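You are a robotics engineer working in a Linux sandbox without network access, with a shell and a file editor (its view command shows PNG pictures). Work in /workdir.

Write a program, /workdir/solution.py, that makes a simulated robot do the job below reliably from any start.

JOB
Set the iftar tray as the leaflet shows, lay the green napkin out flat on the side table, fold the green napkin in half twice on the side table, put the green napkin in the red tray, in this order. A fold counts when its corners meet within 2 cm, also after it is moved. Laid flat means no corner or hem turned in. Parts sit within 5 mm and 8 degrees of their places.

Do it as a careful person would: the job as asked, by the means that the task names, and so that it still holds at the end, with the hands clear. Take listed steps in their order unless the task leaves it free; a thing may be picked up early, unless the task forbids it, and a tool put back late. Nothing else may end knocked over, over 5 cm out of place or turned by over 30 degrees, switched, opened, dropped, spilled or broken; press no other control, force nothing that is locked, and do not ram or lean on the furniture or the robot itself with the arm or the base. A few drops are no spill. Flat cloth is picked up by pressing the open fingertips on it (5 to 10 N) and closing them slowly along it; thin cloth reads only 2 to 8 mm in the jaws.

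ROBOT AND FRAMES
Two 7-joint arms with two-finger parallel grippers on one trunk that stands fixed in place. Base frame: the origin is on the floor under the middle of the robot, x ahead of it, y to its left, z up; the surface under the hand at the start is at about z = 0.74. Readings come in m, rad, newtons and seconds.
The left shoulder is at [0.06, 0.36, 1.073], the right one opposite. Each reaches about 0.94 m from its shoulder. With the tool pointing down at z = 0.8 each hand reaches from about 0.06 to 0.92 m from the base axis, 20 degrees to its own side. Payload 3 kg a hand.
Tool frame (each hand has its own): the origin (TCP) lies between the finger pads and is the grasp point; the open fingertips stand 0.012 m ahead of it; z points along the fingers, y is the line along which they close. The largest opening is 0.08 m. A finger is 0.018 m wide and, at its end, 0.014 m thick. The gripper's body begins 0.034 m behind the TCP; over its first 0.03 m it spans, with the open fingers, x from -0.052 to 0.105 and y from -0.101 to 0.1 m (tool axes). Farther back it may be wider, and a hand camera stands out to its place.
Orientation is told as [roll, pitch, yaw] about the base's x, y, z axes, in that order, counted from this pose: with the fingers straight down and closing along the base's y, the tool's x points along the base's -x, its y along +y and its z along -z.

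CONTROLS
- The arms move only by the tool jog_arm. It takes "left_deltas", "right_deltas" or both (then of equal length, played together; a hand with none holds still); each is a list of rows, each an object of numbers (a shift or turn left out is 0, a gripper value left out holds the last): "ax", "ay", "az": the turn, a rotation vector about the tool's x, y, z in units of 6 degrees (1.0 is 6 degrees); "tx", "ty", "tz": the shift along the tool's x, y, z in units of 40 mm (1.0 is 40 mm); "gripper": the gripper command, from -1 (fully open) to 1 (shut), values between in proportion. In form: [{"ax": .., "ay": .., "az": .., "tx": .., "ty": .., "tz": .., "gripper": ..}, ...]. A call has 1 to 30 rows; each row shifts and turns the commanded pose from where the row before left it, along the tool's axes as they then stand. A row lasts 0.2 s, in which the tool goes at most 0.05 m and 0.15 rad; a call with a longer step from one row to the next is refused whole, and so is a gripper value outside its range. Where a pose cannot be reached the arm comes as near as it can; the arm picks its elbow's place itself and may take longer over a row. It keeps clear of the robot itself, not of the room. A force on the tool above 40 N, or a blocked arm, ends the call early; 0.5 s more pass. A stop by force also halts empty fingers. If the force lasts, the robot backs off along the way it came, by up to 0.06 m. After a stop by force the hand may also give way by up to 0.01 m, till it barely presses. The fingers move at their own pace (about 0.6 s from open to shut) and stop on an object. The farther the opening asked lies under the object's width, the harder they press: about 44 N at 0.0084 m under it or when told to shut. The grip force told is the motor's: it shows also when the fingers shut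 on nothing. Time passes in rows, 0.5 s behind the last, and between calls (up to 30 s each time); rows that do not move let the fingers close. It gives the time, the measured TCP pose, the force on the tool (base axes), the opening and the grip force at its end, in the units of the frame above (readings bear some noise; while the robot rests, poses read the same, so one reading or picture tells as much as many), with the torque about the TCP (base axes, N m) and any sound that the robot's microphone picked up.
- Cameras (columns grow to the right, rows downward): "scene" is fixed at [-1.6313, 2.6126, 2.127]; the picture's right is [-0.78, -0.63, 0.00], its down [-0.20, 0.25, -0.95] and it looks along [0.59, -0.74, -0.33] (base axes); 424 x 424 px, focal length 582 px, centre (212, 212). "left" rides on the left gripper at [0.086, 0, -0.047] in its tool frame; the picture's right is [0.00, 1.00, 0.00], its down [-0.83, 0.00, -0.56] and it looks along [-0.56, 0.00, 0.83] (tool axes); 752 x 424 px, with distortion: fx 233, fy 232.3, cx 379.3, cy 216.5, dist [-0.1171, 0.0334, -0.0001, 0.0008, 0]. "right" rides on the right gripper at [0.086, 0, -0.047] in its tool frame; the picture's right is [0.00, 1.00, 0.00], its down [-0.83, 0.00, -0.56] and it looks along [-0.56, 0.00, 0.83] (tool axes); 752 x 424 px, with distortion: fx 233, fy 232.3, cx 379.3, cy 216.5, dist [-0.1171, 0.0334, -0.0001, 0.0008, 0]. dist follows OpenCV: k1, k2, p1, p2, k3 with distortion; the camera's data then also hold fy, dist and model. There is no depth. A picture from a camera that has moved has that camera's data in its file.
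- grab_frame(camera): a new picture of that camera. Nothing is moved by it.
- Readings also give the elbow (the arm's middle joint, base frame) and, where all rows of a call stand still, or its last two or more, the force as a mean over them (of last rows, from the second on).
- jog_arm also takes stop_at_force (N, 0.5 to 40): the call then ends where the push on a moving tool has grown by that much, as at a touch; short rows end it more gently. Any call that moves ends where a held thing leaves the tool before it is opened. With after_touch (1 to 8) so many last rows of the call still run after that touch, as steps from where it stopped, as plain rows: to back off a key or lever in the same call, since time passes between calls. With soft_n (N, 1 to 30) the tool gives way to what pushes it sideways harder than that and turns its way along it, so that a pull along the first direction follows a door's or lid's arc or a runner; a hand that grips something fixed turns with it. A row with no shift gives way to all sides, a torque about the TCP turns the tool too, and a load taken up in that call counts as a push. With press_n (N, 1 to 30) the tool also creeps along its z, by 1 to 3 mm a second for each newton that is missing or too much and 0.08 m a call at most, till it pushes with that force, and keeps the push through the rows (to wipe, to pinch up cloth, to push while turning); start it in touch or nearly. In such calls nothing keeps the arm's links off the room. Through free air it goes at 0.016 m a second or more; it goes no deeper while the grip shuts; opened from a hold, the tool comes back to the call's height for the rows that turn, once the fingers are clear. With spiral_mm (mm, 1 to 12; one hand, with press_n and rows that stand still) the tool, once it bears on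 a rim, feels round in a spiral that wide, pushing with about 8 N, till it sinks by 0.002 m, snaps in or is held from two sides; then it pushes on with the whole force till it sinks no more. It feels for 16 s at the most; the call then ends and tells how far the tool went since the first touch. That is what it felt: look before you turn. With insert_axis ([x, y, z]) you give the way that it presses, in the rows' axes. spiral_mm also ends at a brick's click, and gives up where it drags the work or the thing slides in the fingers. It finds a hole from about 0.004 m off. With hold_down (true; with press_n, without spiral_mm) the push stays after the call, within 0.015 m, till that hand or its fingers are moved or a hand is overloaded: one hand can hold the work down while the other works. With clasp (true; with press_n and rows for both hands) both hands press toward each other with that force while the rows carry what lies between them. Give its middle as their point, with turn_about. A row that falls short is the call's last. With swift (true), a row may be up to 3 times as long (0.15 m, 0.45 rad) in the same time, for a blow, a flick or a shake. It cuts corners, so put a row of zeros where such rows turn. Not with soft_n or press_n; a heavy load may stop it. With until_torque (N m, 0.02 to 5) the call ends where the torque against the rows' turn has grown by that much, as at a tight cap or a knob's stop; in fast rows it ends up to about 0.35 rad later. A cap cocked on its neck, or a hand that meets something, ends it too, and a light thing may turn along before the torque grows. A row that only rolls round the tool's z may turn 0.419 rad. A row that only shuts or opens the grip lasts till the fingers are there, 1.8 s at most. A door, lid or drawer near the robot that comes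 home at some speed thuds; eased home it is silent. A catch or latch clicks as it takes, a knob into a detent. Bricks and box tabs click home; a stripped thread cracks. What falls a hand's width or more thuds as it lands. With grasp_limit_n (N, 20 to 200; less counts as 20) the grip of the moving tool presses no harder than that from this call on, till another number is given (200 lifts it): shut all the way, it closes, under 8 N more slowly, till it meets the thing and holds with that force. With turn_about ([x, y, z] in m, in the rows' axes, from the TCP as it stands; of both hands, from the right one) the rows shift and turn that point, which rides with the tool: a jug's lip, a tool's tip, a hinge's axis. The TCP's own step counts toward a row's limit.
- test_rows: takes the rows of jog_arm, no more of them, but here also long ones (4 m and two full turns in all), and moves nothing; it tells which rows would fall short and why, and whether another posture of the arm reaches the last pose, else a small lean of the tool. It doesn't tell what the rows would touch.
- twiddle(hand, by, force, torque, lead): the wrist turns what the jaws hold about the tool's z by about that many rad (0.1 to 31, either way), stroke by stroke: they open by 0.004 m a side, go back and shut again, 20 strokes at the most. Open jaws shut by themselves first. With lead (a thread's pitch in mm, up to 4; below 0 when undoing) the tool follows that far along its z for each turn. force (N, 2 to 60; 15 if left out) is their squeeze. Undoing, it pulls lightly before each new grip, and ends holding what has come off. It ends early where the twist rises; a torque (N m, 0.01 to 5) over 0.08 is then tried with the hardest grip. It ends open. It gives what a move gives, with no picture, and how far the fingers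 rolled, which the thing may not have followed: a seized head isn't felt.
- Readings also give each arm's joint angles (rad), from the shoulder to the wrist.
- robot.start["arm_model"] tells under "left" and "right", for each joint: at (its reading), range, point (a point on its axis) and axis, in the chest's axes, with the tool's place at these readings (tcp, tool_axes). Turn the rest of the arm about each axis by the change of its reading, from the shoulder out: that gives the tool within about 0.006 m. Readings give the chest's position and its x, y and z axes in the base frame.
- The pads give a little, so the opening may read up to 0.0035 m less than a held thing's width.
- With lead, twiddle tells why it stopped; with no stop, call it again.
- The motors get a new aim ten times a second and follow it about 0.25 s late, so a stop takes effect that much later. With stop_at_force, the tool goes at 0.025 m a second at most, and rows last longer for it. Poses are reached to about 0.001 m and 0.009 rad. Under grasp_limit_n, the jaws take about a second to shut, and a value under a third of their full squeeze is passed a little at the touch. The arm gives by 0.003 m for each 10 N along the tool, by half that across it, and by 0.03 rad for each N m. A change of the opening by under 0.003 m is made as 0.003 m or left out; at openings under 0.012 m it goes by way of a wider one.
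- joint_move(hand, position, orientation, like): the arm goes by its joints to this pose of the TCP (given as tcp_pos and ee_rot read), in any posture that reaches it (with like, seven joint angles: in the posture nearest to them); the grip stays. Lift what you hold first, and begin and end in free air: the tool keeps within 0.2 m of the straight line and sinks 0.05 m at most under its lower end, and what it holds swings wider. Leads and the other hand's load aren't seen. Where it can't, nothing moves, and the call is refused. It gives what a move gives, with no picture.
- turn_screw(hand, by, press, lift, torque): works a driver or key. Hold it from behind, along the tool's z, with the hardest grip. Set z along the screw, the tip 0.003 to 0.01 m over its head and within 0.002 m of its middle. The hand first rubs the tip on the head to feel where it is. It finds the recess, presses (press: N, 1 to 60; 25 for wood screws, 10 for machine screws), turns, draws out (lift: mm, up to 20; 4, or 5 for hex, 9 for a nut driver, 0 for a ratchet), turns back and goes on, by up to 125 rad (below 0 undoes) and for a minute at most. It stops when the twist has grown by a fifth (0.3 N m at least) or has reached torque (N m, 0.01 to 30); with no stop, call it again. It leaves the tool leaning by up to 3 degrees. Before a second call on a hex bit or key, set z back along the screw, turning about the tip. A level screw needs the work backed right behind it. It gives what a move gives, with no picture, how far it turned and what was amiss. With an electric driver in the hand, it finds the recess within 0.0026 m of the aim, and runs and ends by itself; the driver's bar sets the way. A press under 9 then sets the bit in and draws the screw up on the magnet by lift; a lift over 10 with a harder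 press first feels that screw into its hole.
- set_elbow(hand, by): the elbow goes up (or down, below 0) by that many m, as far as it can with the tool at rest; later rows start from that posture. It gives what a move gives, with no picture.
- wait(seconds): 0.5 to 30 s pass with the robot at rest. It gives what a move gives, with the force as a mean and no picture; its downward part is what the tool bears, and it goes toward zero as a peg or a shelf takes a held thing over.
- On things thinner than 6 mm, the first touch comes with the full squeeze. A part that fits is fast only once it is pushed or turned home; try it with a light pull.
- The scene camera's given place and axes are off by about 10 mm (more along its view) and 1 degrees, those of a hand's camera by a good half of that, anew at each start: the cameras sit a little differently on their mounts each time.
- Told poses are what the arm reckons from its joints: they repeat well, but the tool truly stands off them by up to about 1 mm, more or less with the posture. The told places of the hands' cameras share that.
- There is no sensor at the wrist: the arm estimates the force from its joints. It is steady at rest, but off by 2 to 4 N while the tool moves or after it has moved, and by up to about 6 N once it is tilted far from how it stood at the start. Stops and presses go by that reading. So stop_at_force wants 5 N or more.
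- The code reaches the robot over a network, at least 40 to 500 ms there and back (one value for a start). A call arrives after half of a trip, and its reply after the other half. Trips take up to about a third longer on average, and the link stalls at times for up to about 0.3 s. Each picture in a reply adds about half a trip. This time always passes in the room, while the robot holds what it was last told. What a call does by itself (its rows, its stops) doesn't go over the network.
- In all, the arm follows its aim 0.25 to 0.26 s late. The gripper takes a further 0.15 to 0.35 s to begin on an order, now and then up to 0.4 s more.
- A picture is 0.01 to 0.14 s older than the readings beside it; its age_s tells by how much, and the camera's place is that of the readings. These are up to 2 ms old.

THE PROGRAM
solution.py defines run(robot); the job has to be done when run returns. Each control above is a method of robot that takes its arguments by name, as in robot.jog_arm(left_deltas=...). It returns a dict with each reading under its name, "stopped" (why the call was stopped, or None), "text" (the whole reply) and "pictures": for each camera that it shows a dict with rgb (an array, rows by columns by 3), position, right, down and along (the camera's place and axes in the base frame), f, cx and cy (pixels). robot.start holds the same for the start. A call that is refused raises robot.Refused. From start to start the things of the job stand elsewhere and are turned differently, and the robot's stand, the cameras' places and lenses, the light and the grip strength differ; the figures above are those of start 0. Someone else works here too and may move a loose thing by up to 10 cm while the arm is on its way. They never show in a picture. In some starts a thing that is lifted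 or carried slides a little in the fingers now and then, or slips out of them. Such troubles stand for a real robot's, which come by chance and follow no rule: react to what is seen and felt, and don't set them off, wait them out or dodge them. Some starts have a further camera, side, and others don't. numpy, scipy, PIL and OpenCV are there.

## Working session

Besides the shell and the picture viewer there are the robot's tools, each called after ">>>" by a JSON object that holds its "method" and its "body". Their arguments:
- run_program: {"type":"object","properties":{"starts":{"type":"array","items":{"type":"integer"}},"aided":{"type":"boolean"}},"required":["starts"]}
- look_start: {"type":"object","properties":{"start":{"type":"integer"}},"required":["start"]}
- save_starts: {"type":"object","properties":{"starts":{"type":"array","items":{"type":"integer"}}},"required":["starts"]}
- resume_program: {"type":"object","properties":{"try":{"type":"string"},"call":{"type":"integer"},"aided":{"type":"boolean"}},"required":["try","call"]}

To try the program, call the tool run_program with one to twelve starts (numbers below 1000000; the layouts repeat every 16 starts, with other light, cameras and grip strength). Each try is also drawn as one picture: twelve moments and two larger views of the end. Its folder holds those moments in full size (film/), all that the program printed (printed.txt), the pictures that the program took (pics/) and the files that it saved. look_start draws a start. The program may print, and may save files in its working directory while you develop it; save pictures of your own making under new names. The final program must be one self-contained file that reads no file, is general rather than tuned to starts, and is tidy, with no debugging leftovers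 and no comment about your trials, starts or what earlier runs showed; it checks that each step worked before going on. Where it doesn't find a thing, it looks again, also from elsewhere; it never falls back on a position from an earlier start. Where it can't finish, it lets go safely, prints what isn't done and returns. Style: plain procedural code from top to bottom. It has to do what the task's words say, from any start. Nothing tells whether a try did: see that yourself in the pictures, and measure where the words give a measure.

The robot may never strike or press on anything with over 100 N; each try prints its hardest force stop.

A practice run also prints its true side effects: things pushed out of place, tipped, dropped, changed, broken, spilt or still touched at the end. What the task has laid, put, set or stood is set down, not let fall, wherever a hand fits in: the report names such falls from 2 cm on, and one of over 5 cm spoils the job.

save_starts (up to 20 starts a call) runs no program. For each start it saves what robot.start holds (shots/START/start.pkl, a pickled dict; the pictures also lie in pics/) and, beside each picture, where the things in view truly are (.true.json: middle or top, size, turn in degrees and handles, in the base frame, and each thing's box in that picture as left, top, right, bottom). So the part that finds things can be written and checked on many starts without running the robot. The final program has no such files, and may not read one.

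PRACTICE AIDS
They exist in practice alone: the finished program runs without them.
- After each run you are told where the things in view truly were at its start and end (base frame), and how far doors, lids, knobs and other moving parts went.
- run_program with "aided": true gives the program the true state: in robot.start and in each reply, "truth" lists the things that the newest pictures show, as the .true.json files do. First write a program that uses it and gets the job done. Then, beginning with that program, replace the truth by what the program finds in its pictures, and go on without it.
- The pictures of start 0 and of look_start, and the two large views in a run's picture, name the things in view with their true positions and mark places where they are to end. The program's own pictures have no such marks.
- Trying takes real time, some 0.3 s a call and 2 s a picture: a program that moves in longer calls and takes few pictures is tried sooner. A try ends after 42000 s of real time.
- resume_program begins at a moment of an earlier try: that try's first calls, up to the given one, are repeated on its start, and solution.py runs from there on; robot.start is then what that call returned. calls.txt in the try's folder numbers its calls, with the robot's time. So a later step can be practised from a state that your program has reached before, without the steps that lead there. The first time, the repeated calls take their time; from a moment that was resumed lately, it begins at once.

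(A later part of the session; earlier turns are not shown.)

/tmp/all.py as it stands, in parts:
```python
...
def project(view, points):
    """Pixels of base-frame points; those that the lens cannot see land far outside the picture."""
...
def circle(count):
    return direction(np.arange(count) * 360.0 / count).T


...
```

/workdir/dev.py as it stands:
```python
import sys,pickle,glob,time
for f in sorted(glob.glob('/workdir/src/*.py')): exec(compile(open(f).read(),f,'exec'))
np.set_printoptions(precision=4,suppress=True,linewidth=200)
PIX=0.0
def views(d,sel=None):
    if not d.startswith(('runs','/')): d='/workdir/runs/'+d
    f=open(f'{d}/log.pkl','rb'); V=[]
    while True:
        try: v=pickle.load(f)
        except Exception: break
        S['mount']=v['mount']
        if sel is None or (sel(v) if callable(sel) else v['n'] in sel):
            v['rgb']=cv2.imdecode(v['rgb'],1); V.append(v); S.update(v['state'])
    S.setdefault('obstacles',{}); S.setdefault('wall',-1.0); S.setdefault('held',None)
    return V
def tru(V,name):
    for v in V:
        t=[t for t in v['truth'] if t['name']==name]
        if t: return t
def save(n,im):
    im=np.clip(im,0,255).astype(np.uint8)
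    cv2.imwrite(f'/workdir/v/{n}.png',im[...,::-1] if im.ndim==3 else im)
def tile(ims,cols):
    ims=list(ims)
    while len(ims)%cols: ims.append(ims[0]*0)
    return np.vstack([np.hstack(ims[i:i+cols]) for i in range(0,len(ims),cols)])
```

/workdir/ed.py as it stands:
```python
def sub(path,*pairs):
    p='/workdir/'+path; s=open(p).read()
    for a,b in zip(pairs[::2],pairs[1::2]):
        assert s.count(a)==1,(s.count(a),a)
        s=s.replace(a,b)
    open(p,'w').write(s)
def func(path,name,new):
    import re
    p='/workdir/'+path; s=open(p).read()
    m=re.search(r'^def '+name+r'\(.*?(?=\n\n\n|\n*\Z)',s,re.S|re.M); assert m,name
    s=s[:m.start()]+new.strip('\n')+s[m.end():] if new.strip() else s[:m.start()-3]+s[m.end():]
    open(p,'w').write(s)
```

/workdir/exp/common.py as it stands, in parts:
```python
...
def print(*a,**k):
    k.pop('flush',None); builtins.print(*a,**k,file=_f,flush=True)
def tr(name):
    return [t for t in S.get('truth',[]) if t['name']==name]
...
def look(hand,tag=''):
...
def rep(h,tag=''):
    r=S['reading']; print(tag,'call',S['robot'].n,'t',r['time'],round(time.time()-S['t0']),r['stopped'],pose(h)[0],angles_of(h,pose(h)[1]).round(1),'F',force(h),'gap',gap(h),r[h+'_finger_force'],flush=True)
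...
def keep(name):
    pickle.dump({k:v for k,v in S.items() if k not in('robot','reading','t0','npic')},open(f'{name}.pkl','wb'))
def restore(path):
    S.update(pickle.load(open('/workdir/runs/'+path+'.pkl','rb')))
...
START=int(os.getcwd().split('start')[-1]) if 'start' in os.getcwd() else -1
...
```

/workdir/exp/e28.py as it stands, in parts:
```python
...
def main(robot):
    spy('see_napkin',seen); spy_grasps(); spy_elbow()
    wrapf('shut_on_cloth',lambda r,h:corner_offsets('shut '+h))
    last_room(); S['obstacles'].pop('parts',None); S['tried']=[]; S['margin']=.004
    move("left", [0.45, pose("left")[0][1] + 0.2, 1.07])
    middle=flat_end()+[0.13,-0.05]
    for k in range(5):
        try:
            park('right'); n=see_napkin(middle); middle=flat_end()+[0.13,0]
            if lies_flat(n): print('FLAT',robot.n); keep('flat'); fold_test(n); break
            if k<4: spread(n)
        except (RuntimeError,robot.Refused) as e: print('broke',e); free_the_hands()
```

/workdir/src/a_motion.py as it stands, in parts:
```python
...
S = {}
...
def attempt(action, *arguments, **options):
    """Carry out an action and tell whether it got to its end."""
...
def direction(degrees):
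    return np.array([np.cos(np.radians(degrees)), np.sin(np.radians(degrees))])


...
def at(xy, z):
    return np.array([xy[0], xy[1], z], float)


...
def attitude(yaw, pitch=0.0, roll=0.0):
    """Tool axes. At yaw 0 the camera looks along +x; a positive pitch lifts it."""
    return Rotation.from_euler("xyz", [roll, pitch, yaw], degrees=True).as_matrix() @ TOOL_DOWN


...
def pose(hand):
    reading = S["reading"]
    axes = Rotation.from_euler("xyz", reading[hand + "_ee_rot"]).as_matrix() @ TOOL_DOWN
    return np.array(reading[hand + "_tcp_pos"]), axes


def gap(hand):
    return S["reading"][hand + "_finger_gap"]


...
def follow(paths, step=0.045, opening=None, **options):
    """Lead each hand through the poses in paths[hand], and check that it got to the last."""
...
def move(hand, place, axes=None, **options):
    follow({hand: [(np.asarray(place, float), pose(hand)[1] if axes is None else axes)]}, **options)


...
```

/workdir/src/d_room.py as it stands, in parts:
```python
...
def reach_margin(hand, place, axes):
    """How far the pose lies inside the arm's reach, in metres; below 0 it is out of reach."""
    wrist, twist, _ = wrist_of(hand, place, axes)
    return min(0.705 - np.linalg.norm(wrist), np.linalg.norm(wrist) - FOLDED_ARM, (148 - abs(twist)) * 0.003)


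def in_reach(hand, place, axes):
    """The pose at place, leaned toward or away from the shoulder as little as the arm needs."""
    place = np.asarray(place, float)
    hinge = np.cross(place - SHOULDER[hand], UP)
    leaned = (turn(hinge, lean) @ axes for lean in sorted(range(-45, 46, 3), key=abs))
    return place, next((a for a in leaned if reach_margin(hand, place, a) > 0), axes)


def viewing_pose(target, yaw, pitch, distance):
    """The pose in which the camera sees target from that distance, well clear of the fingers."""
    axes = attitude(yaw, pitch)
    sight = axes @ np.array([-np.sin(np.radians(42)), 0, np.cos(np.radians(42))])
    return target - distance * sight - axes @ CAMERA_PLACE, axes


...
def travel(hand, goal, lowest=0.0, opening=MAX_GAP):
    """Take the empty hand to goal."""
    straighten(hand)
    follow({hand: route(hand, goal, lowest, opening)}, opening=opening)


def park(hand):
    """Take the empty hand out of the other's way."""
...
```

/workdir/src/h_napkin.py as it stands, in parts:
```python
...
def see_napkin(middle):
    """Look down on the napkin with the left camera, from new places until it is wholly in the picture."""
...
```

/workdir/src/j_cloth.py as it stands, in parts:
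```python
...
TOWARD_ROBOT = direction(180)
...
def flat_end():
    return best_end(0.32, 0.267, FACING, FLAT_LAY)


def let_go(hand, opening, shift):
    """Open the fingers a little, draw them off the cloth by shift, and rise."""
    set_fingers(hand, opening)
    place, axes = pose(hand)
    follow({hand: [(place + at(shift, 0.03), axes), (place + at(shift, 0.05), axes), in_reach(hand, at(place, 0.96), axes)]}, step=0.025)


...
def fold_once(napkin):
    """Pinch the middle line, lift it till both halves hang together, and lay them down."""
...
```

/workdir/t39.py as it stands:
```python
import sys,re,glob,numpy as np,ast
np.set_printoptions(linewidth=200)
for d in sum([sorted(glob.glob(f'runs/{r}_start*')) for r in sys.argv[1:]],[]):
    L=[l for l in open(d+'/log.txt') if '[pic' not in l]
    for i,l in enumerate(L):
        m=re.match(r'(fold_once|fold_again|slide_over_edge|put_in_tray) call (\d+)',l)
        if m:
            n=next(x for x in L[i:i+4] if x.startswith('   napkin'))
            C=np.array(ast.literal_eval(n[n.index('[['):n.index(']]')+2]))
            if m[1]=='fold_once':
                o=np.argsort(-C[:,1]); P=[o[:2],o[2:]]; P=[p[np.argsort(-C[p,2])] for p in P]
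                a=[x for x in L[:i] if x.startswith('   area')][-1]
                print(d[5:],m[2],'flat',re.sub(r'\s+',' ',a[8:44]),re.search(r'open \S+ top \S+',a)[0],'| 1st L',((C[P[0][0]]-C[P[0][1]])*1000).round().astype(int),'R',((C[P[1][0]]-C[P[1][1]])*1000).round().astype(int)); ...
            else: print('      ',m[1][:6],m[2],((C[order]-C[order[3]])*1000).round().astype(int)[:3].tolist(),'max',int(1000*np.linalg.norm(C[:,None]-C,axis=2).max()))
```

View /workdir/v/a.png

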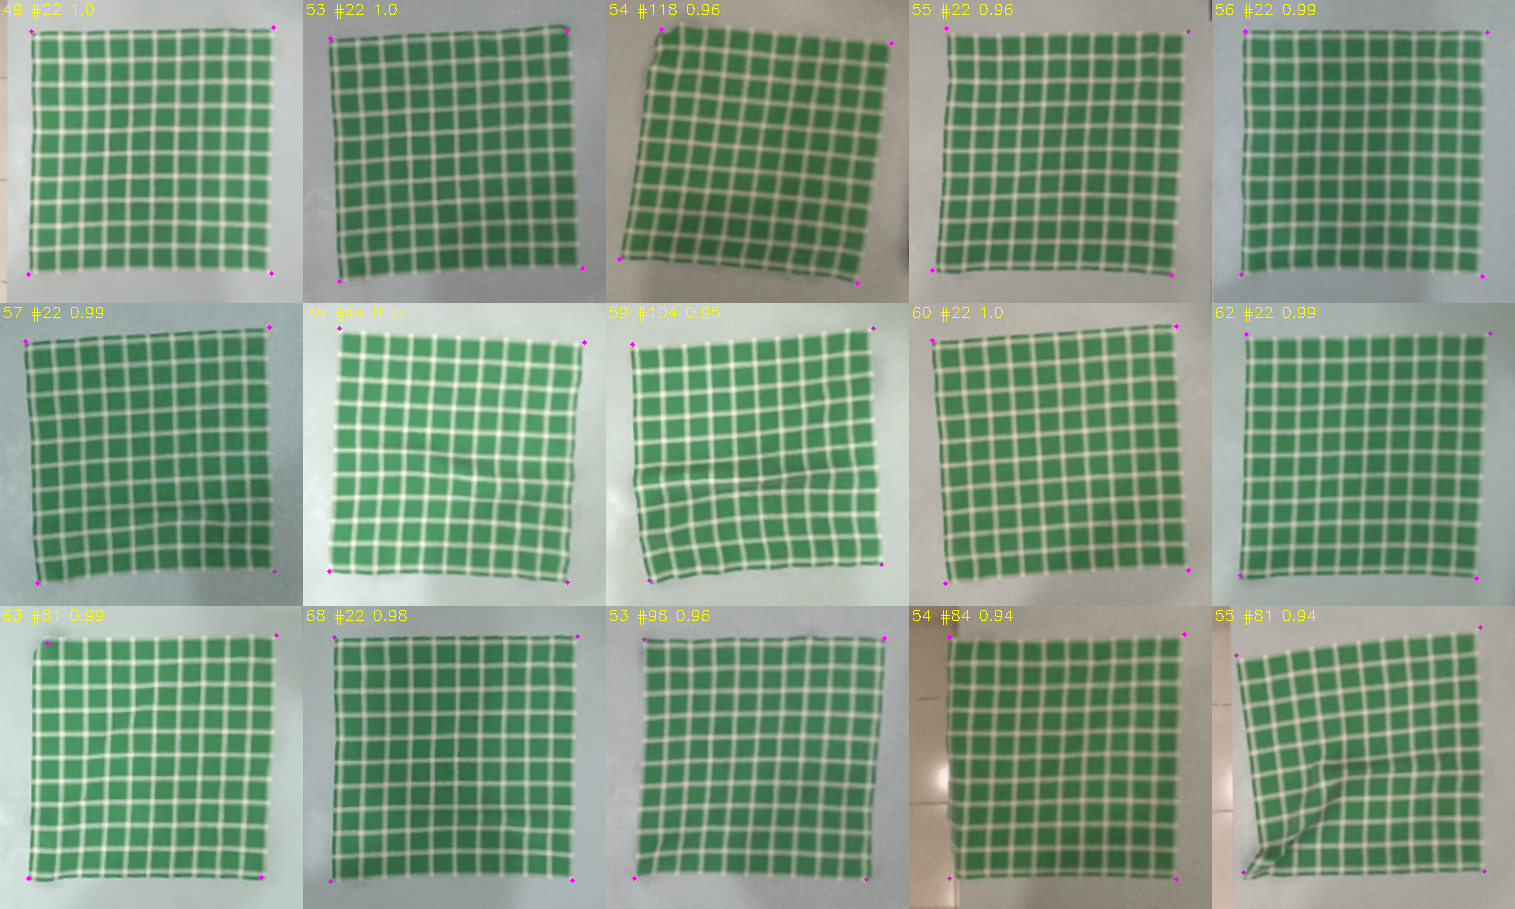

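```bash
cd /workdir; grep -H FLAT runs/094_start*/log.txt; sed -n 1,60p exp/common.py | cut -c1-220; cat src/d_room.py | grep -n "^def " ; grep -n "def look_at" -A28 src/d_room.py; cat t31.py; cat build.sh
```

```text
runs/094_start49/log.txt:FLAT 114
runs/094_start53/log.txt:FLAT 113
runs/094_start55/log.txt:FLAT 112
runs/094_start56/log.txt:FLAT 115
runs/094_start57/log.txt:FLAT 112
runs/094_start58/log.txt:FLAT 226
runs/094_start59/log.txt:FLAT 505
runs/094_start60/log.txt:FLAT 115
runs/094_start62/log.txt:FLAT 112
runs/094_start63/log.txt:FLAT 390
runs/094_start68/log.txt:FLAT 115


import pickle, time, builtins, sys, traceback
np.set_printoptions(precision=4,suppress=True,linewidth=200)
cv2.setNumThreads(1)
_f=open('log.txt','w'); _p=open('log.pkl','wb')
def print(*a,**k):
    k.pop('flush',None); builtins.print(*a,**k,file=_f,flush=True)
def tr(name):
    return [t for t in S.get('truth',[]) if t['name']==name]
def _truth(r):
    if r.get('truth'):
        names={t['name'] for t in r['truth']}
        S['truth']=[t for t in S.get('truth',[]) if t['name'] not in names]+r['truth']
def look(hand,tag=''):
    r=S['robot'].grab_frame(camera=hand); _truth(r)
    v=dict(r['pictures'][hand],hand=hand,tool=pose(hand),gap=gap(hand))
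    S['npic']=S.get('npic',-1)+1
    who='/'.join(f.name for f in traceback.extract_stack()[:-1] if f.name in globals() and f.name not in('run','main','_run'))
    pickle.dump(dict(v,rgb=cv2.imencode('.png',v['rgb'])[1],truth=r.get('truth'),poses={h:pose(h) for h in HANDS},tag=tag or who,n=S['npic'],mount={h:m.copy() for h,m in S['mount'].items()},state={k:S[k] for k in ('tray'
    print(f"  [pic {S['npic']} {hand} call {S['robot'].n} t {S['reading']['time']} {who}]")
    v['n']=S['npic']
    return v
def rep(h,tag=''):
    r=S['reading']; print(tag,'call',S['robot'].n,'t',r['time'],round(time.time()-S['t0']),r['stopped'],pose(h)[0],angles_of(h,pose(h)[1]).round(1),'F',force(h),'gap',gap(h),r[h+'_finger_force'],flush=True)
def nap():
    n=tr('green napkin')[0]; print('   napkin',n['own_corners'],n['lies_open'],n['top_z']); return np.array(n['own_corners']),np.array(n['centre'])
def keep(name):
    pickle.dump({k:v for k,v in S.items() if k not in('robot','reading','t0','npic')},open(f'{name}.pkl','wb'))
def restore(path):
    S.update(pickle.load(open('/workdir/runs/'+path+'.pkl','rb')))
class Wrap:
    def __init__(s,r): s.r=r; s.n=0
    def __getattr__(s,k):
        a=getattr(s.r,k)
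        if k in('start','Refused'): return a
        def f(**kw):
            s.n+=1; r=a(**kw); _truth(r)
            extra=[l for l in r['text'].split('\n') if not l.startswith(('time','left_','right_','chest','head pan','taken','left joints','right joints','stops so far'))]
            if extra and 'every row is in reach' not in r['text']: print('    !',s.n,k,' | '.join(extra)[:300])
            if 'right_elbow' in r and r['right_elbow'][1]<min(-0.47,S.get('elb',0)-0.01): S['elb']=r['right_elbow'][1]; print('    elbow',s.n,r['right_elbow'],[f.name for f in traceback.extract_stack()][-6:-2])
            return r
        return f
_run=globals().get('run')
def run(robot):
    robot=Wrap(robot)
    S.update(robot=robot,reading=robot.start,truth=robot.start.get('truth',[]),t0=time.time(),mount={h:np.zeros(6) for h in HANDS},obstacles={},wall=-1.0,table=(0.0,1.0),held=None,loose=[],set=[],tried=[],margin=.004)
    try: (globals().get('main') or _run)(robot)
    except Exception as e: print("EXC",repr(e),[(f.name,f.lineno) for f in traceback.extract_tb(e.__traceback__)][1:])
_TRAYS=np.array([[.552,-.247],[.529,-.245],[.491,-.283],[.422,-.032],[.424,-.219],[.45,-.042],[.49,-.126],[.411,-.118],[.537,-.228],[.464,.047],[.423,-.036],[.448,-.175],[.42,-.087],[.542,-.252],[.447,-.12],[.434,-.162]]
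def layout():
    c=[t for t in tr('red tray') if 'centre' in t][0]['centre']; return int(np.linalg.norm(_TRAYS-c[:2],axis=1).argmin())
import os
START=int(os.getcwd().split('start')[-1]) if 'start' in os.getcwd() else -1
def spy(name,after=None):
    f=globals()[name]
    def g(*a,**k):
        short=lambda x:'{..}' if isinstance(x,dict) else '[..]' if isinstance(x,list) and x and isinstance(x[0],dict) else np.round(x,4) if isinstance(x,float) else x
        r=f(*a,**k); print(f"{name} call {S['robot'].n} t {S['reading']['time']}:",*[short(x) for x in a],'->',short(r))
        if after: after(r,*a)
15:def on_leaflet(frame, grid):
21:def find_leaflet(view):
40:def note_leaflet(frame):
47:def note_tray(frame):
54:def hand_boxes(opening):
67:def clearance(place, axes, opening=MAX_GAP, ignore=()):
84:def wrist_of(hand, place, axes):
95:def reach_margin(hand, place, axes):
101:def in_reach(hand, place, axes):
109:def viewing_pose(target, yaw, pitch, distance):
116:def way_is_clear(hand, start, goal, opening):
124:def route(hand, goal, lowest=0.0, opening=MAX_GAP):
140:def look_at(hand, target, yaw, pitch=25.0, distance=0.24):
154:def tries_near(xy):
159:def bearing(hand, xy):
163:def swing_to(hand, place, axes, like=None):
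172:def straighten(hand):
182:def travel(hand, goal, lowest=0.0, opening=MAX_GAP):
188:def park(hand):
203:def calibrate(hand, earlier):
219:def find_tray(hand):
231:def locate_leaflet(hand):
241:def edge_on_line(view, inside, way, length):
257:def measure_table():
140:def look_at(hand, target, yaw, pitch=25.0, distance=0.24):
141-    """A view of target from about the asked side, or None if the hand finds no room for it."""
142-    straighten(hand)
143-    for more_yaw in (0, 20, -20, 45, -45):
144-        for more_pitch, farther in ((0, 0), (0, 0.04), (-15, 0.02), (-15, 0.07), (-30, 0.05), (-30, 0.12), (-40, 0.16)):
145-            goal = viewing_pose(target, yaw + more_yaw, max(pitch + more_pitch, -20), distance + farther)
146-            if reach_margin(hand, *goal) > 0 and clearance(*goal) > 0.025:
147-                path = {hand: route(hand, goal)}
148-                if feasible(path):
149-                    follow(path, opening=MAX_GAP)
150-                    return look(hand)
151-    return None
152-
153-
154-def tries_near(xy):
155-    """How often a hand has already reached for this place."""
156-    return sum(np.linalg.norm(xy[:2] - place) < 0.025 for place in S["tried"])
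157-
158-
159-def bearing(hand, xy):
160-    return heading(np.asarray(xy)[:2] - SHOULDER[hand][:2])
161-
162-
163-def swing_to(hand, place, axes, like=None):
164-    """Go to a pose in free air by the joints, ending with the elbow upright, or in a posture like the one given."""
165-    swing, twist = np.radians([bearing(hand, place - 0.2 * axes[:, 2]), angles_of(hand, axes)[0]]) * (1 if hand == "left" else -1)
166-    S["reading"] = S["robot"].joint_move(
167-        hand=hand, position=place.tolist(), orientation=Rotation.from_matrix(axes @ TOOL_DOWN).as_euler("xyz").tolist(),
168-        like=like or [-swing, 0.0, 0.0, 2.2, 0.0, 1.0, twist - swing])
from dev import *
ims=[]
for v in views(sys.argv[1]):
    m=cv2.convertScaleAbs(v['rgb'],alpha=1.3); T=tru([v],'green napkin')
    if T:
        for p in project(v,np.array(T[0]['own_corners'])): cv2.circle(m,p.round().astype(int).tolist(),3,(255,0,0),-1)
    m=m[:,230:530].copy() if 'see_' not in v['tag'] else cv2.resize(m[:,160:584],(300,300)).repeat(1,0)
    m=np.pad(m,((0,424-len(m)),(0,0),(0,0))); cv2.putText(m,v['hand'][0]+' '+v['tag'][:20],(0,14),0,0.55,(255,255,0),2); ims.append(cv2.resize(m,None,fx=.85,fy=.85))
save('a',tile(ims[:24],6))
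#!/bin/sh
cd /workdir; cat src/*.py exp/common.py exp/$1.py > solution.py; python3 -m py_compile solution.py
```

```bash
cd /workdir; sed -n 105,115p src/d_room.py; sed -n 182,200p src/d_room.py; cat > exp/fold.py <<'E'
G={}
def cs(): return np.array(tr('green napkin')[0]['own_corners'])
def mm(v): return (np.array(v)*1000).round().astype(int).tolist()
def one(tag):
    C=cs()[G['o']]; print('  F',tag,'L',mm(C[0]-C[1]),'R',mm(C[2]-C[3]),'wid',mm([np.linalg.norm(C[0]-C[2]),np.linalg.norm(C[1]-C[3])]),gap('left'),gap('right'))
def two(tag,R=np.eye(3)):
    C=cs()[G['o']]; print('  F',tag,mm((C-C[3])[:3]@R),'max',int(1000*np.linalg.norm(C[:,None]-C,axis=2).max()),'Rb',mm(C[3]-G.get('Rb',C[3])))
def still(t=.6): S['reading']=S['robot'].wait(seconds=t)
def order():
    C=cs(); o=np.argsort(-C[:,1]); G['o']=np.r_[o[:2][np.argsort(-C[o[:2],0])],o[2:][np.argsort(-C[o[2:],0])]]
E
cat > exp/e29.py <<'E'
exec(open('/workdir/exp/fold.py').read())
def main(robot):
    restore(f'094_start{START}/flat')
    n=see_napkin(flat_end()+[.13,0]); order()
    fold_once(n); one('fold1')
    middle,radius=(pose("left")[0]+pose("right")[0])/2,np.linalg.norm(pose("left")[0]-pose("right")[0])/2
    let_go("right",0.02,0.004*TOWARD_ROBOT); 
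    G['Rb']=cs()[G['o'][3]]; S['G']=dict(G,middle=middle,radius=radius)
    travel('right',in_reach('right',*viewing_pose(at(middle[:2]+[.08,-.03],.76),80,30,.36)),.9); rep('right'); keep('half'); print('HALF',robot.n)
    look('right')
    for k in range(9):
        path=[]
        for angle in (20*k+10,20*k+20):
            rise=np.interp(angle,[0,30,80,140,180],[0,0.053,0.08,0.045,0])
            path.append((middle+at(np.sqrt(radius**2-rise**2)*direction(90-angle),rise),attitude(90-angle)))
        follow({"left":path},step=0.02); look('right'); two(str(angle))
    let_go("left",0.02,0.004*TOWARD_ROBOT); look('right'); two('fold2')
E
./build.sh e29
```

```text
    leaned = (turn(hinge, lean) @ axes for lean in sorted(range(-45, 46, 3), key=abs))
    return place, next((a for a in leaned if reach_margin(hand, place, a) > 0), axes)


def viewing_pose(target, yaw, pitch, distance):
    """The pose in which the camera sees target from that distance, well clear of the fingers."""
    axes = attitude(yaw, pitch)
    sight = axes @ np.array([-np.sin(np.radians(42)), 0, np.cos(np.radians(42))])
    return target - distance * sight - axes @ CAMERA_PLACE, axes


def travel(hand, goal, lowest=0.0, opening=MAX_GAP):
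    """Take the empty hand to goal."""
    straighten(hand)
    follow({hand: route(hand, goal, lowest, opening)}, opening=opening)


def park(hand):
    """Take the empty hand out of the other's way."""
    y, yaw = (0.62, -45) if hand == "left" else (min(-0.38, S["tray"][1] - 0.36), 30)
    goal = np.array([0.42, y, 1.05]), attitude(yaw)
    if np.linalg.norm(pose(hand)[0] - goal[0]) > 0.02:
        place, axes = pose(hand)
        for z in (0.98, 0.93, 0.88):
            if place[2] > z - 0.01 or attempt(move, hand, *in_reach(hand, at(place, z), axes)):
                break
        if not attempt(travel, hand, goal, 1.0):
            require(pose(hand)[0][2] > 0.86, f"the {hand} arm is stuck")
            swing_to(hand, *goal)
    straighten(hand)
```

>>> {"method": "resume_program", "body": {"try": "094_start57", "call": 112, "aided": true}}

```text
start 57: the program ran to its end; ended at 190 s after 22 calls; force stops 0; side effects: napkin is still touched; picture: runs/095_start57/film.png
truly, at the start (base frame, m): red tray middle [0.464, 0.047, 0.748], turned -85.0 degrees; steel coaster middle [0.437, -0.306, 0.755], turned 102.0 degrees; tea glass middle [0.65, -0.343, 0.767], turned 63.0 degrees; glass cover middle [0.593, -0.177, 0.763], turned 58.0 degrees; date bowl middle [0.325, -0.202, 0.762], turned 91.0 degrees; date middle [0.484, -0.164, 0.759], turned -14.0 degrees; date middle [0.285, -0.126, 0.759], turned 85.0 degrees; date middle [0.296, -0.326, 0.749], turned -22.0 degrees; green napkin middle [0.424, 0.277, 0.756], its own corners [[0.399, 0.246, 0.741], [0.338, 0.263, 0.75], [0.368, 0.312, 0.744], [0.532, 0.223, 0.741]], 30% lying open; side table top [0.625, 0.035, 0.74], turned -90.0 degrees; red tray top [0.409, 0.043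, 0.744], turned -85.0 degrees; wooden board middle [0.43, -0.21, 0.745], turned -90.0 degrees; iftar tray leaflet middle [0.795, -0.025, 0.873], turned -88.0 degrees
truly, at the end (base frame, m): red tray middle [0.464, 0.047, 0.748], turned -85.0 degrees; steel coaster middle [0.437, -0.306, 0.755], turned 102.0 degrees; tea glass middle [0.65, -0.343, 0.767], turned 63.0 degrees; glass cover middle [0.593, -0.177, 0.763], turned 58.0 degrees; date bowl middle [0.325, -0.202, 0.762], turned 91.0 degrees; date middle [0.285, -0.126, 0.759], turned 85.0 degrees; date middle [0.296, -0.326, 0.749], turned -22.0 degrees; green napkin middle [0.439, 0.369, 0.743], its own corners [[0.51, 0.519, 0.741], [0.509, 0.523, 0.741], [0.51, 0.218, 0.741], [0.51, 0.214, 0.742]], 50% lying open; side table top [0.625, 0.035, 0.74], turned -90.0 degrees; red tray top [0.409, 0.043, 0.744], turned -85.0 degrees
```

```bash
cd /workdir; head -30 runs/095_start57/log.txt | cut -c1-300
```

```text
  [pic 0 left call 4 t 154.7 see_napkin]
  [pic 1 left call 7 t 162.4 fold_once/pinch/hover]
  [pic 2 right call 10 t 167.3 fold_once/pinch/hover]
  F fold1 L [1, -4, 0] R [0, -3, 1] wid [305, 306] 0.0022 0.0021
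    ! 22 test_rows right hand would fall short: row 3, 4 (row 3: the arm would meet the other arm; short by 0.018 m and 0.035 rad; no clear posture reaches the last pose from here; it does with the tool turned by [0.244, -0.052, 0.052] rad about the base axes)
EXC RuntimeError('a pose is out of reach') [('main', 2231), ('travel', 618), ('follow', 197), ('require', 31)]
```

```bash
cd /workdir; python3 - <<'E'
from ed import *
sub('exp/e29.py',"""    travel('right',in_reach('right',*viewing_pose(at(middle[:2]+[.08,-.03],.76),80,30,.36)),.9); rep""","""    park('right')
    for yaw,pitch,d in((90,30,.45),(100,25,.45),(100,25,.52),(90,15,.55),(70,10,.6)):
        g=viewing_pose(at(middle[:2]+[.1,-.03],.76),yaw,pitch,d); print(g[0],reach_margin('right',*g))
        if attempt(travel,'right',g,.9): break
    rep""")
E
./build.sh e29
```

```text
(no output)
```

>>> {"method": "resume_program", "body": {"try": "094_start57", "call": 112, "aided": true}}

```text
start 57: the program ran to its end; ended at 216 s after 62 calls; force stops 0; side effects: none; picture: runs/096_start57/film.png
truly, at the start (base frame, m): red tray middle [0.464, 0.047, 0.748], turned -85.0 degrees; steel coaster middle [0.437, -0.306, 0.755], turned 102.0 degrees; tea glass middle [0.65, -0.343, 0.767], turned 63.0 degrees; glass cover middle [0.593, -0.177, 0.763], turned 58.0 degrees; date bowl middle [0.325, -0.202, 0.762], turned 91.0 degrees; date middle [0.484, -0.164, 0.759], turned -14.0 degrees; date middle [0.285, -0.126, 0.759], turned 85.0 degrees; date middle [0.296, -0.326, 0.749], turned -22.0 degrees; green napkin middle [0.424, 0.277, 0.756], its own corners [[0.399, 0.246, 0.741], [0.338, 0.263, 0.75], [0.368, 0.312, 0.744], [0.532, 0.223, 0.741]], 30% lying open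; side table top [0.625, 0.035, 0.74], turned -90.0 degrees; red tray top [0.409, 0.043, 0.744], turned -85.0 degrees; wooden board middle [0.43, -0.21, 0.745], turned -90.0 degrees; iftar tray leaflet middle [0.795, -0.025, 0.873], turned -88.0 degrees
truly, at the end (base frame, m): red tray middle [0.464, 0.047, 0.748], turned -85.0 degrees; steel coaster middle [0.437, -0.306, 0.755], turned 102.0 degrees; glass cover middle [0.593, -0.177, 0.763], turned 58.0 degrees; date bowl middle [0.325, -0.202, 0.762], turned 91.0 degrees; date middle [0.484, -0.164, 0.759], turned -14.0 degrees; date middle [0.285, -0.126, 0.759], turned 85.0 degrees; date middle [0.296, -0.326, 0.749], turned -22.0 degrees; green napkin middle [0.438, 0.291, 0.743], its own corners [[0.507, 0.219, 0.743], [0.513, 0.227, 0.743], [0.51, 0.218, 0.741], [0.51, 0.214, 0.742]], 26% lying open; side table top [0.625, 0.035, 0.74], turned -90.0 degrees; red tray top [0.409, 0.043, 0.744], turned -85.0 degrees
```

```bash
cd /workdir; grep -v pic runs/096_start57/log.txt | head -30 | cut -c1-250; cat > t45.py <<'E'
exec(open('dev.py').read())
ims=[]
for v in views(sys.argv[1],lambda v:v['hand']=='right' and 'hover' not in v['tag']):
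    T=tru([v],'green napkin'); C=np.array(T[0]['own_corners'])
    if not ims: c=project(v,np.array([C.mean(0)+[-.07,0,.03]]))[0]
    x,y=c.round().astype(int); k=3
    m=cv2.resize(np.pad(v['rgb'],((200,200),(200,200),(0,0)))[y+200-60:y+200+60,x+200-80:x+200+80],None,fx=k,fy=k,interpolation=cv2.INTER_CUBIC); m=cv2.convertScaleAbs(m,alpha=1.4)
    for p in project(v,C): cv2.circle(m,((p-[x-80,y-60]+.5)*k).round().astype(int).tolist(),3,(255,0,0),-1)
    ims.append(m)
save('a',tile(ims[:12],3))
E
python3 t45.py 096_start57
```

```text
  F fold1 L [1, -5, 0] R [0, -4, 1] wid [305, 306] 0.0022 0.0021
[0.4755 0.2987 1.1165] -0.12576697928542102
    ! 26 test_rows right hand would fall short: row 15, 16, 17 (row 15: the arm is stretched; short by 0.027 m and 0.052 rad; no clear posture reaches the last pose from here)
travel broke off: a pose is out of reach.
[0.4882 0.2689 1.1114] -0.07953919387985797
    ! 27 test_rows right hand would fall short: row 15, 16 (row 15: the arm is stretched; short by 0.024 m and 0.035 rad; no clear posture reaches the last pose from here)
travel broke off: a pose is out of reach.
[0.4918 0.2487 1.1783] -0.08907589743715394
    ! 28 test_rows right hand would fall short: row 15, 16 (row 15: the arm is stretched; short by 0.034 m and 0.07 rad; no clear posture reaches the last pose from here)
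travel broke off: a pose is out of reach.
[0.4754 0.1625 1.1824] 6.71412676597205e-05
 call 30 t 198.4 196 None [0.478  0.1619 1.1839] [ 89.7 -14.9   0.1] F [0.6 0.4 0.4] gap 0.0797 0.1
HALF 30
  F 20 [[-2, 301, 0], [-3, 306, 0], [1, -3, 1]] max 309 Rb [0, 0, 0]
  F 40 [[-4, 301, 1], [-7, 305, 0], [1, -3, 1]] max 308 Rb [0, 0, 0]
  F 60 [[-4, 298, 10], [-8, 303, 10], [1, -3, 1]] max 306 Rb [0, 0, 0]
  F 80 [[28, 210, 0], [14, 208, 3], [1, -3, 1]] max 214 Rb [0, 0, 0]
  F 100 [[39, 193, 0], [35, 202, 0], [1, -3, 1]] max 207 Rb [0, 0, 0]
  F 120 [[50, 143, 0], [47, 152, 1], [1, -3, 1]] max 161 Rb [0, 0, 0]
  F 140 [[48, 98, 0], [50, 109, 0], [1, -3, 1]] max 122 Rb [0, 0, 0]
  F 160 [[32, 45, 0], [37, 55, 0], [1, -3, 1]] max 68 Rb [0, 0, 0]
  F 180 [[-3, 1, 2], [3, 9, 2], [0, -4, 1]] max 13 Rb [0, 0, 0]
  F fold2 [[-3, 1, 2], [3, 9, 2], [0, -4, 1]] max 13 Rb [0, 0, 0]
```

View /workdir/v/a.png

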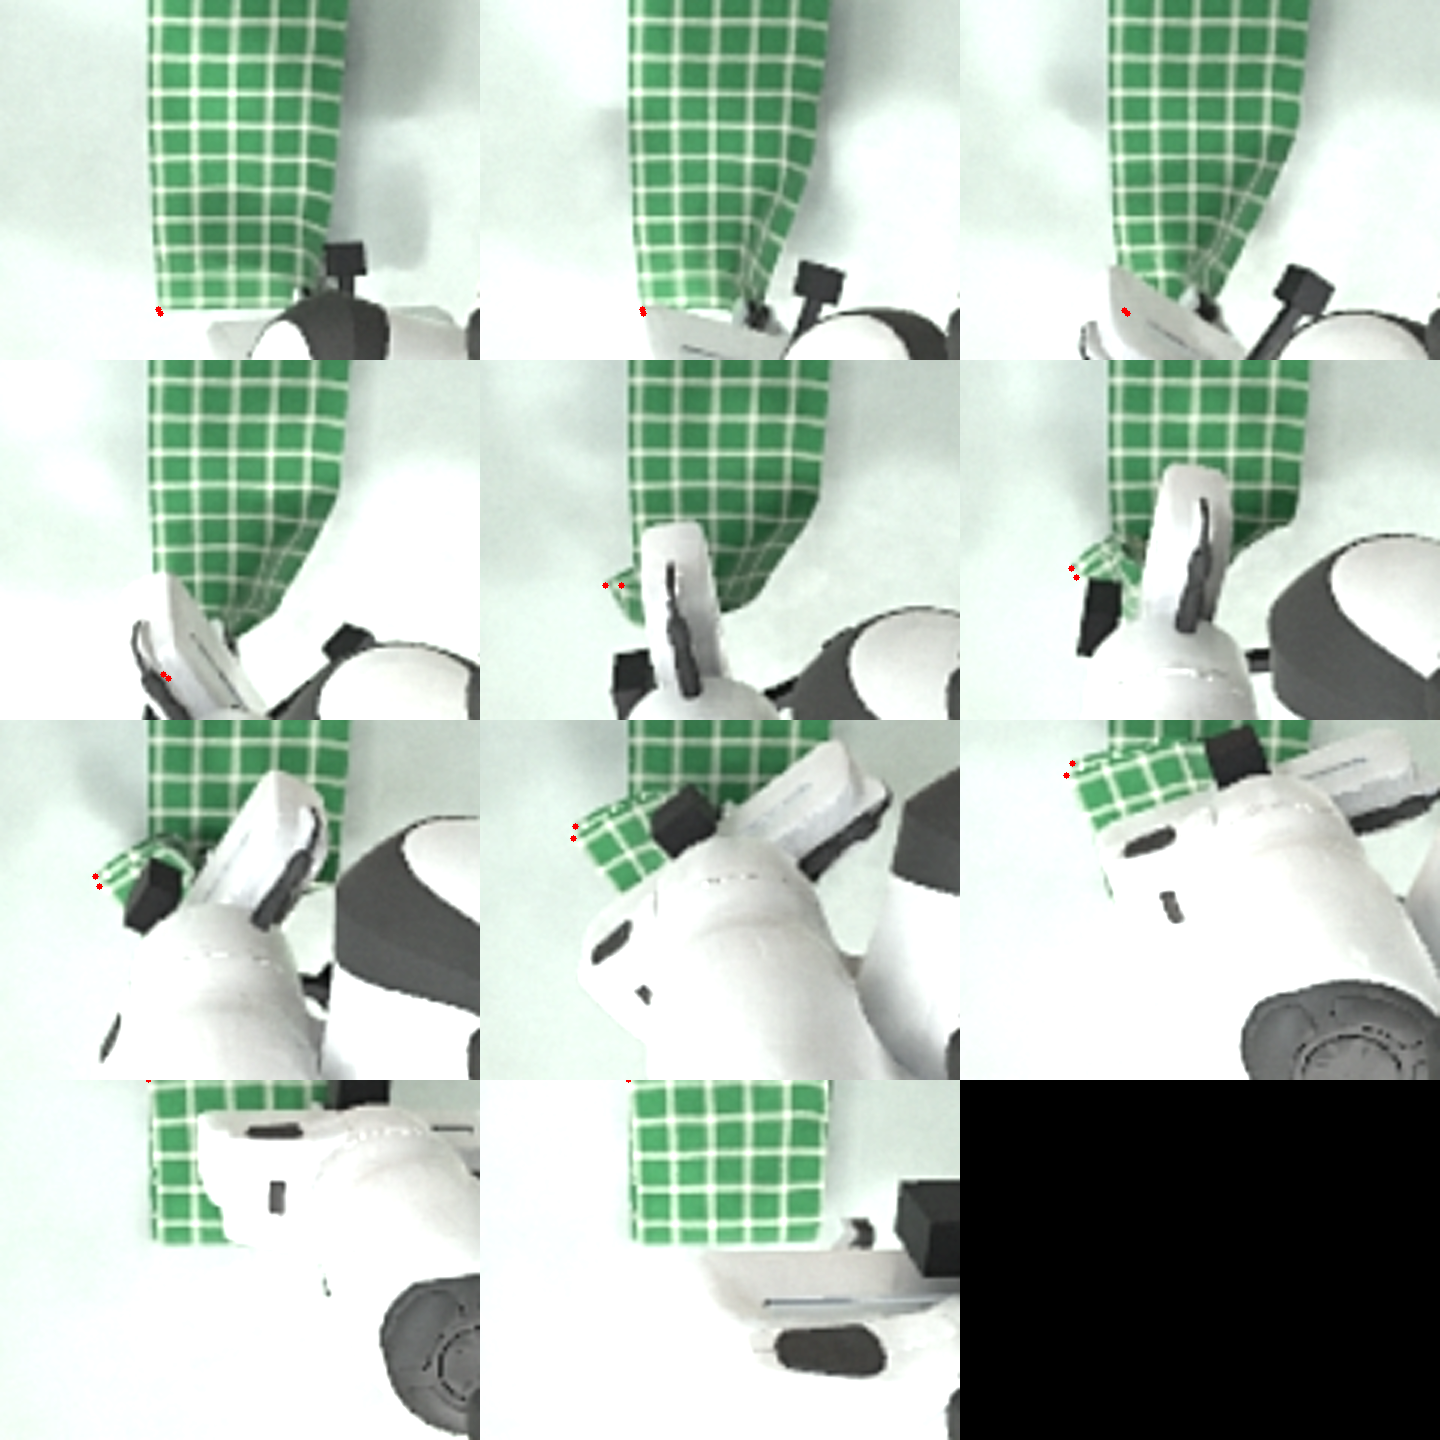

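```bash
cd /workdir; cat > exp/e30.py <<'E'
exec(open('/workdir/exp/fold.py').read())
def main(robot):
    if START==57:
        restore('096_start57/half'); G.update(S['G']); middle,radius=G['middle'],G['radius']; park('right')
    else:
        restore(f'094_start{START}/flat')
        n=see_napkin(flat_end()+[.13,0]); order()
        fold_once(n); one('fold1')
        middle,radius=(pose("left")[0]+pose("right")[0])/2,np.linalg.norm(pose("left")[0]-pose("right")[0])/2
        let_go("right",0.02,0.004*TOWARD_ROBOT); park('right')
        G['Rb']=cs()[G['o'][3]]; S['G']=dict(G,middle=middle,radius=radius); keep('half'); print('HALF',robot.n)
    def P(angle,more=0):
        rise=np.interp(angle,[0,30,80,140,180],[0,0.053,0.08,0.045,0])+more
        return middle+at(np.sqrt(radius**2-rise**2)*direction(90-angle),rise),attitude(90-angle)
    follow({"left":[P(a) for a in range(10,181,10)]},step=0.02); two('swung')
    for a in (186,180,195,180,168,180,190,174,184,180):
        move('left',*P(a),step=.02); two(str(a))
    move('left',*P(180,.04),step=.02); two('up'); move('left',*P(180),step=.02); two('down')
    let_go("left",0.02,0.004*TOWARD_ROBOT); two('fold2')
E
./build.sh e30
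```

```text
(no output)
```

>>> {"method": "resume_program", "body": {"try": "094_start62", "call": 112, "aided": true}}

```text
start 62: the program ran to its end; ended at 220 s after 53 calls; force stops 0; side effects: none; picture: runs/097_start62/film.png
truly, at the start (base frame, m): red tray middle [0.447, -0.119, 0.748], turned 80.0 degrees; steel coaster middle [0.418, -0.474, 0.758], turned 15.0 degrees; tea glass middle [0.58, -0.568, 0.767], turned -167.0 degrees; glass cover middle [0.542, -0.32, 0.766], turned -70.0 degrees; date bowl middle [0.443, -0.34, 0.762], turned -87.0 degrees; date middle [0.339, -0.339, 0.759], turned -17.0 degrees; date middle [0.344, -0.387, 0.759], turned 45.0 degrees; date middle [0.283, -0.368, 0.759], turned -149.0 degrees; green napkin middle [0.475, 0.08, 0.754], its own corners [[0.442, 0.048, 0.741], [0.401, 0.113, 0.741], [0.484, 0.233, 0.741], [0.555, -0.013, 0.741]], 37% lying open; side table top [0.625, -0.165, 0.74], turned -90.0 degrees; red tray top [0.501, -0.129, 0.744], turned 80.0 degrees; iftar tray leaflet middle [0.763, -0.214, 0.873], turned -88.0 degrees; wooden board middle [0.429, -0.397, 0.745], turned -93.0 degrees
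truly, at the end (base frame, m): red tray middle [0.447, -0.119, 0.748], turned 80.0 degrees; steel coaster middle [0.418, -0.474, 0.758], turned 15.0 degrees; tea glass middle [0.58, -0.568, 0.767], turned -167.0 degrees; glass cover middle [0.542, -0.32, 0.766], turned -70.0 degrees; date bowl middle [0.443, -0.34, 0.762], turned -87.0 degrees; date middle [0.339, -0.339, 0.759], turned -17.0 degrees; date middle [0.344, -0.387, 0.759], turned 45.0 degrees; date middle [0.283, -0.368, 0.759], turned -149.0 degrees; green napkin middle [0.49, 0.131, 0.744], its own corners [[0.567, 0.064, 0.741], [0.551, 0.067, 0.743], [0.551, 0.038, 0.741], [0.553, 0.054, 0.741]], 28% lying open; side table top [0.625, -0.165, 0.74], turned -90.0 degrees; red tray top [0.501, -0.129, 0.744], turned 80.0 degrees; wooden board middle [0.429, -0.397, 0.745], turned -93.0 degrees
```

```bash
cd /workdir; grep -v pic runs/097_start62/log.txt | head -30 | cut -c1-250
```

```text
  F fold1 L [2, -9, 1] R [1, -16, 0] wid [306, 299] 0.0018 0.0018
HALF 23
  F swung [[4, 13, 2], [11, 5, 1], [0, -17, 0]] max 30 Rb [-10, -7, 0]
  F 186 [[-2, 9, 2], [4, 0, 1], [-1, -16, 0]] max 25 Rb [-18, -12, 0]
  F 180 [[-1, 9, 2], [5, 0, 1], [-1, -17, 0]] max 26 Rb [-18, -12, 0]
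  F 195 [[-9, 7, 2], [-4, -3, 1], [-3, -16, 0]] max 23 Rb [-32, -19, 0]
  F 180 [[0, 12, 2], [9, 4, 2], [-3, -16, 0]] max 28 Rb [-31, -19, 0]
  F 168 [[1, 12, 2], [24, 15, 0], [-3, -16, 0]] max 41 Rb [-31, -19, 0]
  F 180 [[1, 12, 2], [24, 15, 0], [-3, -16, 0]] max 41 Rb [-31, -19, 0]
  F 190 [[1, 12, 2], [11, 6, 2], [-2, -16, 0]] max 28 Rb [-32, -19, 0]
  F 174 [[0, 12, 2], [15, 10, 0], [-3, -16, 0]] max 31 Rb [-31, -19, 0]
  F 184 [[1, 12, 2], [16, 10, 0], [-2, -16, 0]] max 31 Rb [-32, -19, 0]
  F 180 [[1, 12, 2], [16, 10, 0], [-2, -16, 0]] max 31 Rb [-32, -19, 0]
  F up [[-4, 13, 2], [11, 10, 0], [-2, -16, 0]] max 29 Rb [-32, -19, 0]
  F down [[-2, 13, 2], [14, 10, 0], [-2, -16, 0]] max 30 Rb [-31, -19, 0]
  F fold2 [[-2, 13, 2], [14, 10, 0], [-2, -16, 0]] max 30 Rb [-31, -19, 0]
```

```bash
cd /workdir; for s in 49 53 56 68; do echo == $s; grep '^  F' runs/094_start$s/log.txt | grep -v "hung\|shaken\|lift\|start\|over\| [ABC] "; done; python3 t39.py 086 092 093 2>&1 | head -40
```

```text
== 49
  F shear -7 way -179 move [98, -6]
  F let L [2, -5, 0] R [2, -3, 1] wid [304, 306] mid [149, 324, -168] 0.0019 0.08
  F swung [[-9, -3, 2], [2, 8, 4], [1, -4, 1]] max 15
  F fold2 [[-8, -3, 2], [2, 9, 4], [2, -3, 1]] max 15
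  F hang [[-10, -15, -4], [-4, -16, 3], [-2, -10, -3]] max 18
  F brush [[-8, -4, -1], [1, -16, -1], [0, 0, -1]] max 16
  F in [[-10, -4, -1], [-2, -9, -2], [0, 1, -1]] max 10
  F tray [[-10, -4, -1], [-2, -9, -2], [0, 1, -1]] max 10
== 53
  F shear -4 way -176 move [154, -56]
  F let L [1, -4, 1] R [-8, 6, 12] wid [297, 307] mid [136, 275, -164] 0.0019 0.08
  F swung [[-8, -1, 5], [6, 10, 5], [-2, 3, 6]] max 17
  F fold2 [[-7, -1, 5], [6, 10, 5], [-2, 3, 7]] max 17
  F hang [[-8, -12, -3], [2, -18, 4], [-6, -12, 0]] max 18
  F brush [[-5, -4, -2], [-1, -15, -2], [-2, -2, -2]] max 15
  F in [[-4, -3, -2], [4, -9, -2], [-1, -2, -2]] max 10
  F tray [[-5, -3, -2], [3, -9, -2], [-2, -2, -2]] max 10
== 56
  F shear -5 way 180 move [97, 4]
  F let L [1, -1, 0] R [2, 0, 0] wid [301, 302] mid [150, 317, -167] 0.0022 0.0799
  F swung [[-4, -1, 2], [4, 7, 3], [0, -1, 1]] max 11
  F fold2 [[-4, -1, 2], [4, 7, 3], [0, -1, 1]] max 11
  F hang [[-4, -11, -3], [5, -14, 5], [-1, -10, -4]] max 15
  F brush [[-2, -2, -1], [0, -17, -1], [-1, 2, 0]] max 18
  F in [[-3, -6, -1], [3, -14, -2], [-1, -2, -1]] max 14
  F tray [[-4, -5, -1], [3, -12, -2], [-1, 0, -1]] max 12
== 68
  F shear -10 way -179 move [99, 17]
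  F let L [0, -6, 0] R [1, -2, 1] wid [302, 306] mid [149, 317, -168] 0.0018 0.0798
  F swung [[-4, 1, 2], [9, 11, 4], [1, -2, 1]] max 16
  F fold2 [[-4, 1, 2], [8, 11, 4], [1, -2, 1]] max 15
  F hang [[-5, -9, -3], [2, -16, 3], [-5, -7, -4]] max 16
  F brush [[0, -6, 0], [6, -20, 0], [-2, 1, 0]] max 22
  F in [[-2, -4, -1], [7, -10, -2], [-1, 1, 0]] max 14
  F tray [[-2, -3, -1], [7, -10, -2], [-1, 1, 0]] max 14
086_start56 404 flat 0.991 1 [0.503 0.185 2.904] [305. 30 open 1.0 top 0.746 | 1st L [ 1 -4  1] R [0 1 0]
       fold_a 417 [[-9, 4, 2], [0, 4, 3], [1, 2, 0]] max 10
       slide_ 431 [[-8, 3, 2], [0, 4, 3], [1, 1, 0]] max 9
       put_in 445 [[-3, -12, 0], [4, -11, 0], [0, 2, 1]] max 14
086_start58 638 flat 0.978 1 [ 0.464 0.36 90. ] [305. open 0.98 top 0.747 | 1st L [-2  5  0] R [ 4 -2  2]
       fold_a 651 [[7, 14, 3], [-3, 15, 2], [2, -4, 2]] max 19
       slide_ 664 [[7, 14, 3], [-3, 15, 2], [2, -4, 2]] max 19
       put_in 678 [[2, -17, -1], [-10, -7, -1], [0, 2, -1]] max 19
086_start60 531 flat 0.991 1 [ 0.523 0.315 -89.272] [3 open 0.99 top 0.747 | 1st L [-4  1  0] R [4 0 1]
       fold_a 545 [[10, 13, 6], [-1, -4, 4], [4, 0, 1]] max 20
       slide_ 558 [[11, 13, 6], [-1, -3, 4], [4, 0, 1]] max 20
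       put_in 572 [[5, -14, -2], [1, -3, -2], [0, 2, -2]] max 16
086_start68 425 flat 0.987 1 [ 0.578 0.172 -88.668] [3 open 0.99 top 0.747 | 1st L [-3  5  0] R [ 2 -1  1]
       fold_a 438 [[3, 7, 2], [-6, 6, 2], [2, -1, 1]] max 10
       slide_ 450 [[3, 8, 2], [-6, 5, 2], [2, -1, 1]] max 10
       put_in 464 [[3, -10, -2], [-7, -2, -1], [-1, 1, -1]] max 12
092_start49 509 flat 0.950 1 [ 0.542 0.162 88.854] [305. open 0.94 top 0.753 | 1st L [-17  -5   1] R [0 1 1]
       fold_a 522 [[-26, 85, 2], [1, -12, 4], [-1, 0, 1]] max 100
       slide_ 535 [[-22, 86, 1], [4, -11, 1], [0, 0, 1]] max 100
       put_in 549 [[2, 12, -9], [-27, -7, -9], [6, -6, 1]] max 34
092_start49 674 flat 0.970 1 [ 0.582 0.168 -89.269] [3 open 0.98 top 0.755 | 1st L [-3  4  0] R [-4  5  0]
       fold_a 687 [[1, 17, 9], [-4, 5, 7], [-4, 6, 0]] max 19
       slide_ 699 [[2, 17, 9], [-4, 5, 7], [-4, 5, 0]] max 19
       put_in 713 [[-3, -16, 0], [-3, -9, 0], [-4, -3, 3]] max 16
093_start53 538 flat 0.953 1 [ 0.493 0.326 -2.342] [309. open 0.96 top 0.751 | 1st L [  4 -13   6] R [  2 -13   2]
       fold_a 551 [[3, 7, 3], [8, -6, 2], [0, -13, 3]] max 20
       slide_ 564 [[3, 7, 3], [7, -3, 1], [0, -14, 3]] max 21
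       put_in 578 [[-8, 10, -10], [12, -1, -9], [0, 12, -10]] max 22
093_start55 540 flat 0.975 1 [ 0.538 0.283 -89.586] [3 open 0.99 top 0.744 | 1st L [ 5 -9  1] R [  0 -10   1]
       fold_a 553 [[1, 14, 1], [5, 11, 2], [-2, -11, 1]] max 25
       slide_ 566 [[1, 14, 1], [4, 11, 2], [-3, -11, 1]] max 25
       put_in 580 [[-4, -19, -2], [12, -33, -2], [-4, 13, -2]] max 48
093_start55 703 flat 0.990 1 [ 0.54 0.284 -86.031] [3 open 1.0 top 0.748 | 1st L [3 5 1] R [10  3  0]
       fold_a 716 [[3, -3, 2], [17, 21, 1], [9, 2, 0]] max 27
       slide_ 729 [[4, -2, 2], [17, 22, 1], [10, 3, 0]] max 27
       put_in 743 [[29, -26, -13], [41, -46, -12], [24, -23, -8]] max 62
093_start55 868 flat 0.978 1 [ 0.521 0.275 90. ] [304. open 0.98 top 0.749 | 1st L [-20  12   0] R [-2 15  0]
       fold_a 881 [[6, 15, 2], [11, 25, 3], [0, 15, 0]] max 27
093_start56 424 flat 0.984 1 [0.51 0.188 2.423] [305. 30 open 0.99 top 0.745 | 1st L [-4  3  0] R [ 6 -3  2]
       fold_a 439 [[11, 6, 3], [3, -4, 1], [6, -3, 1]] max 12
```

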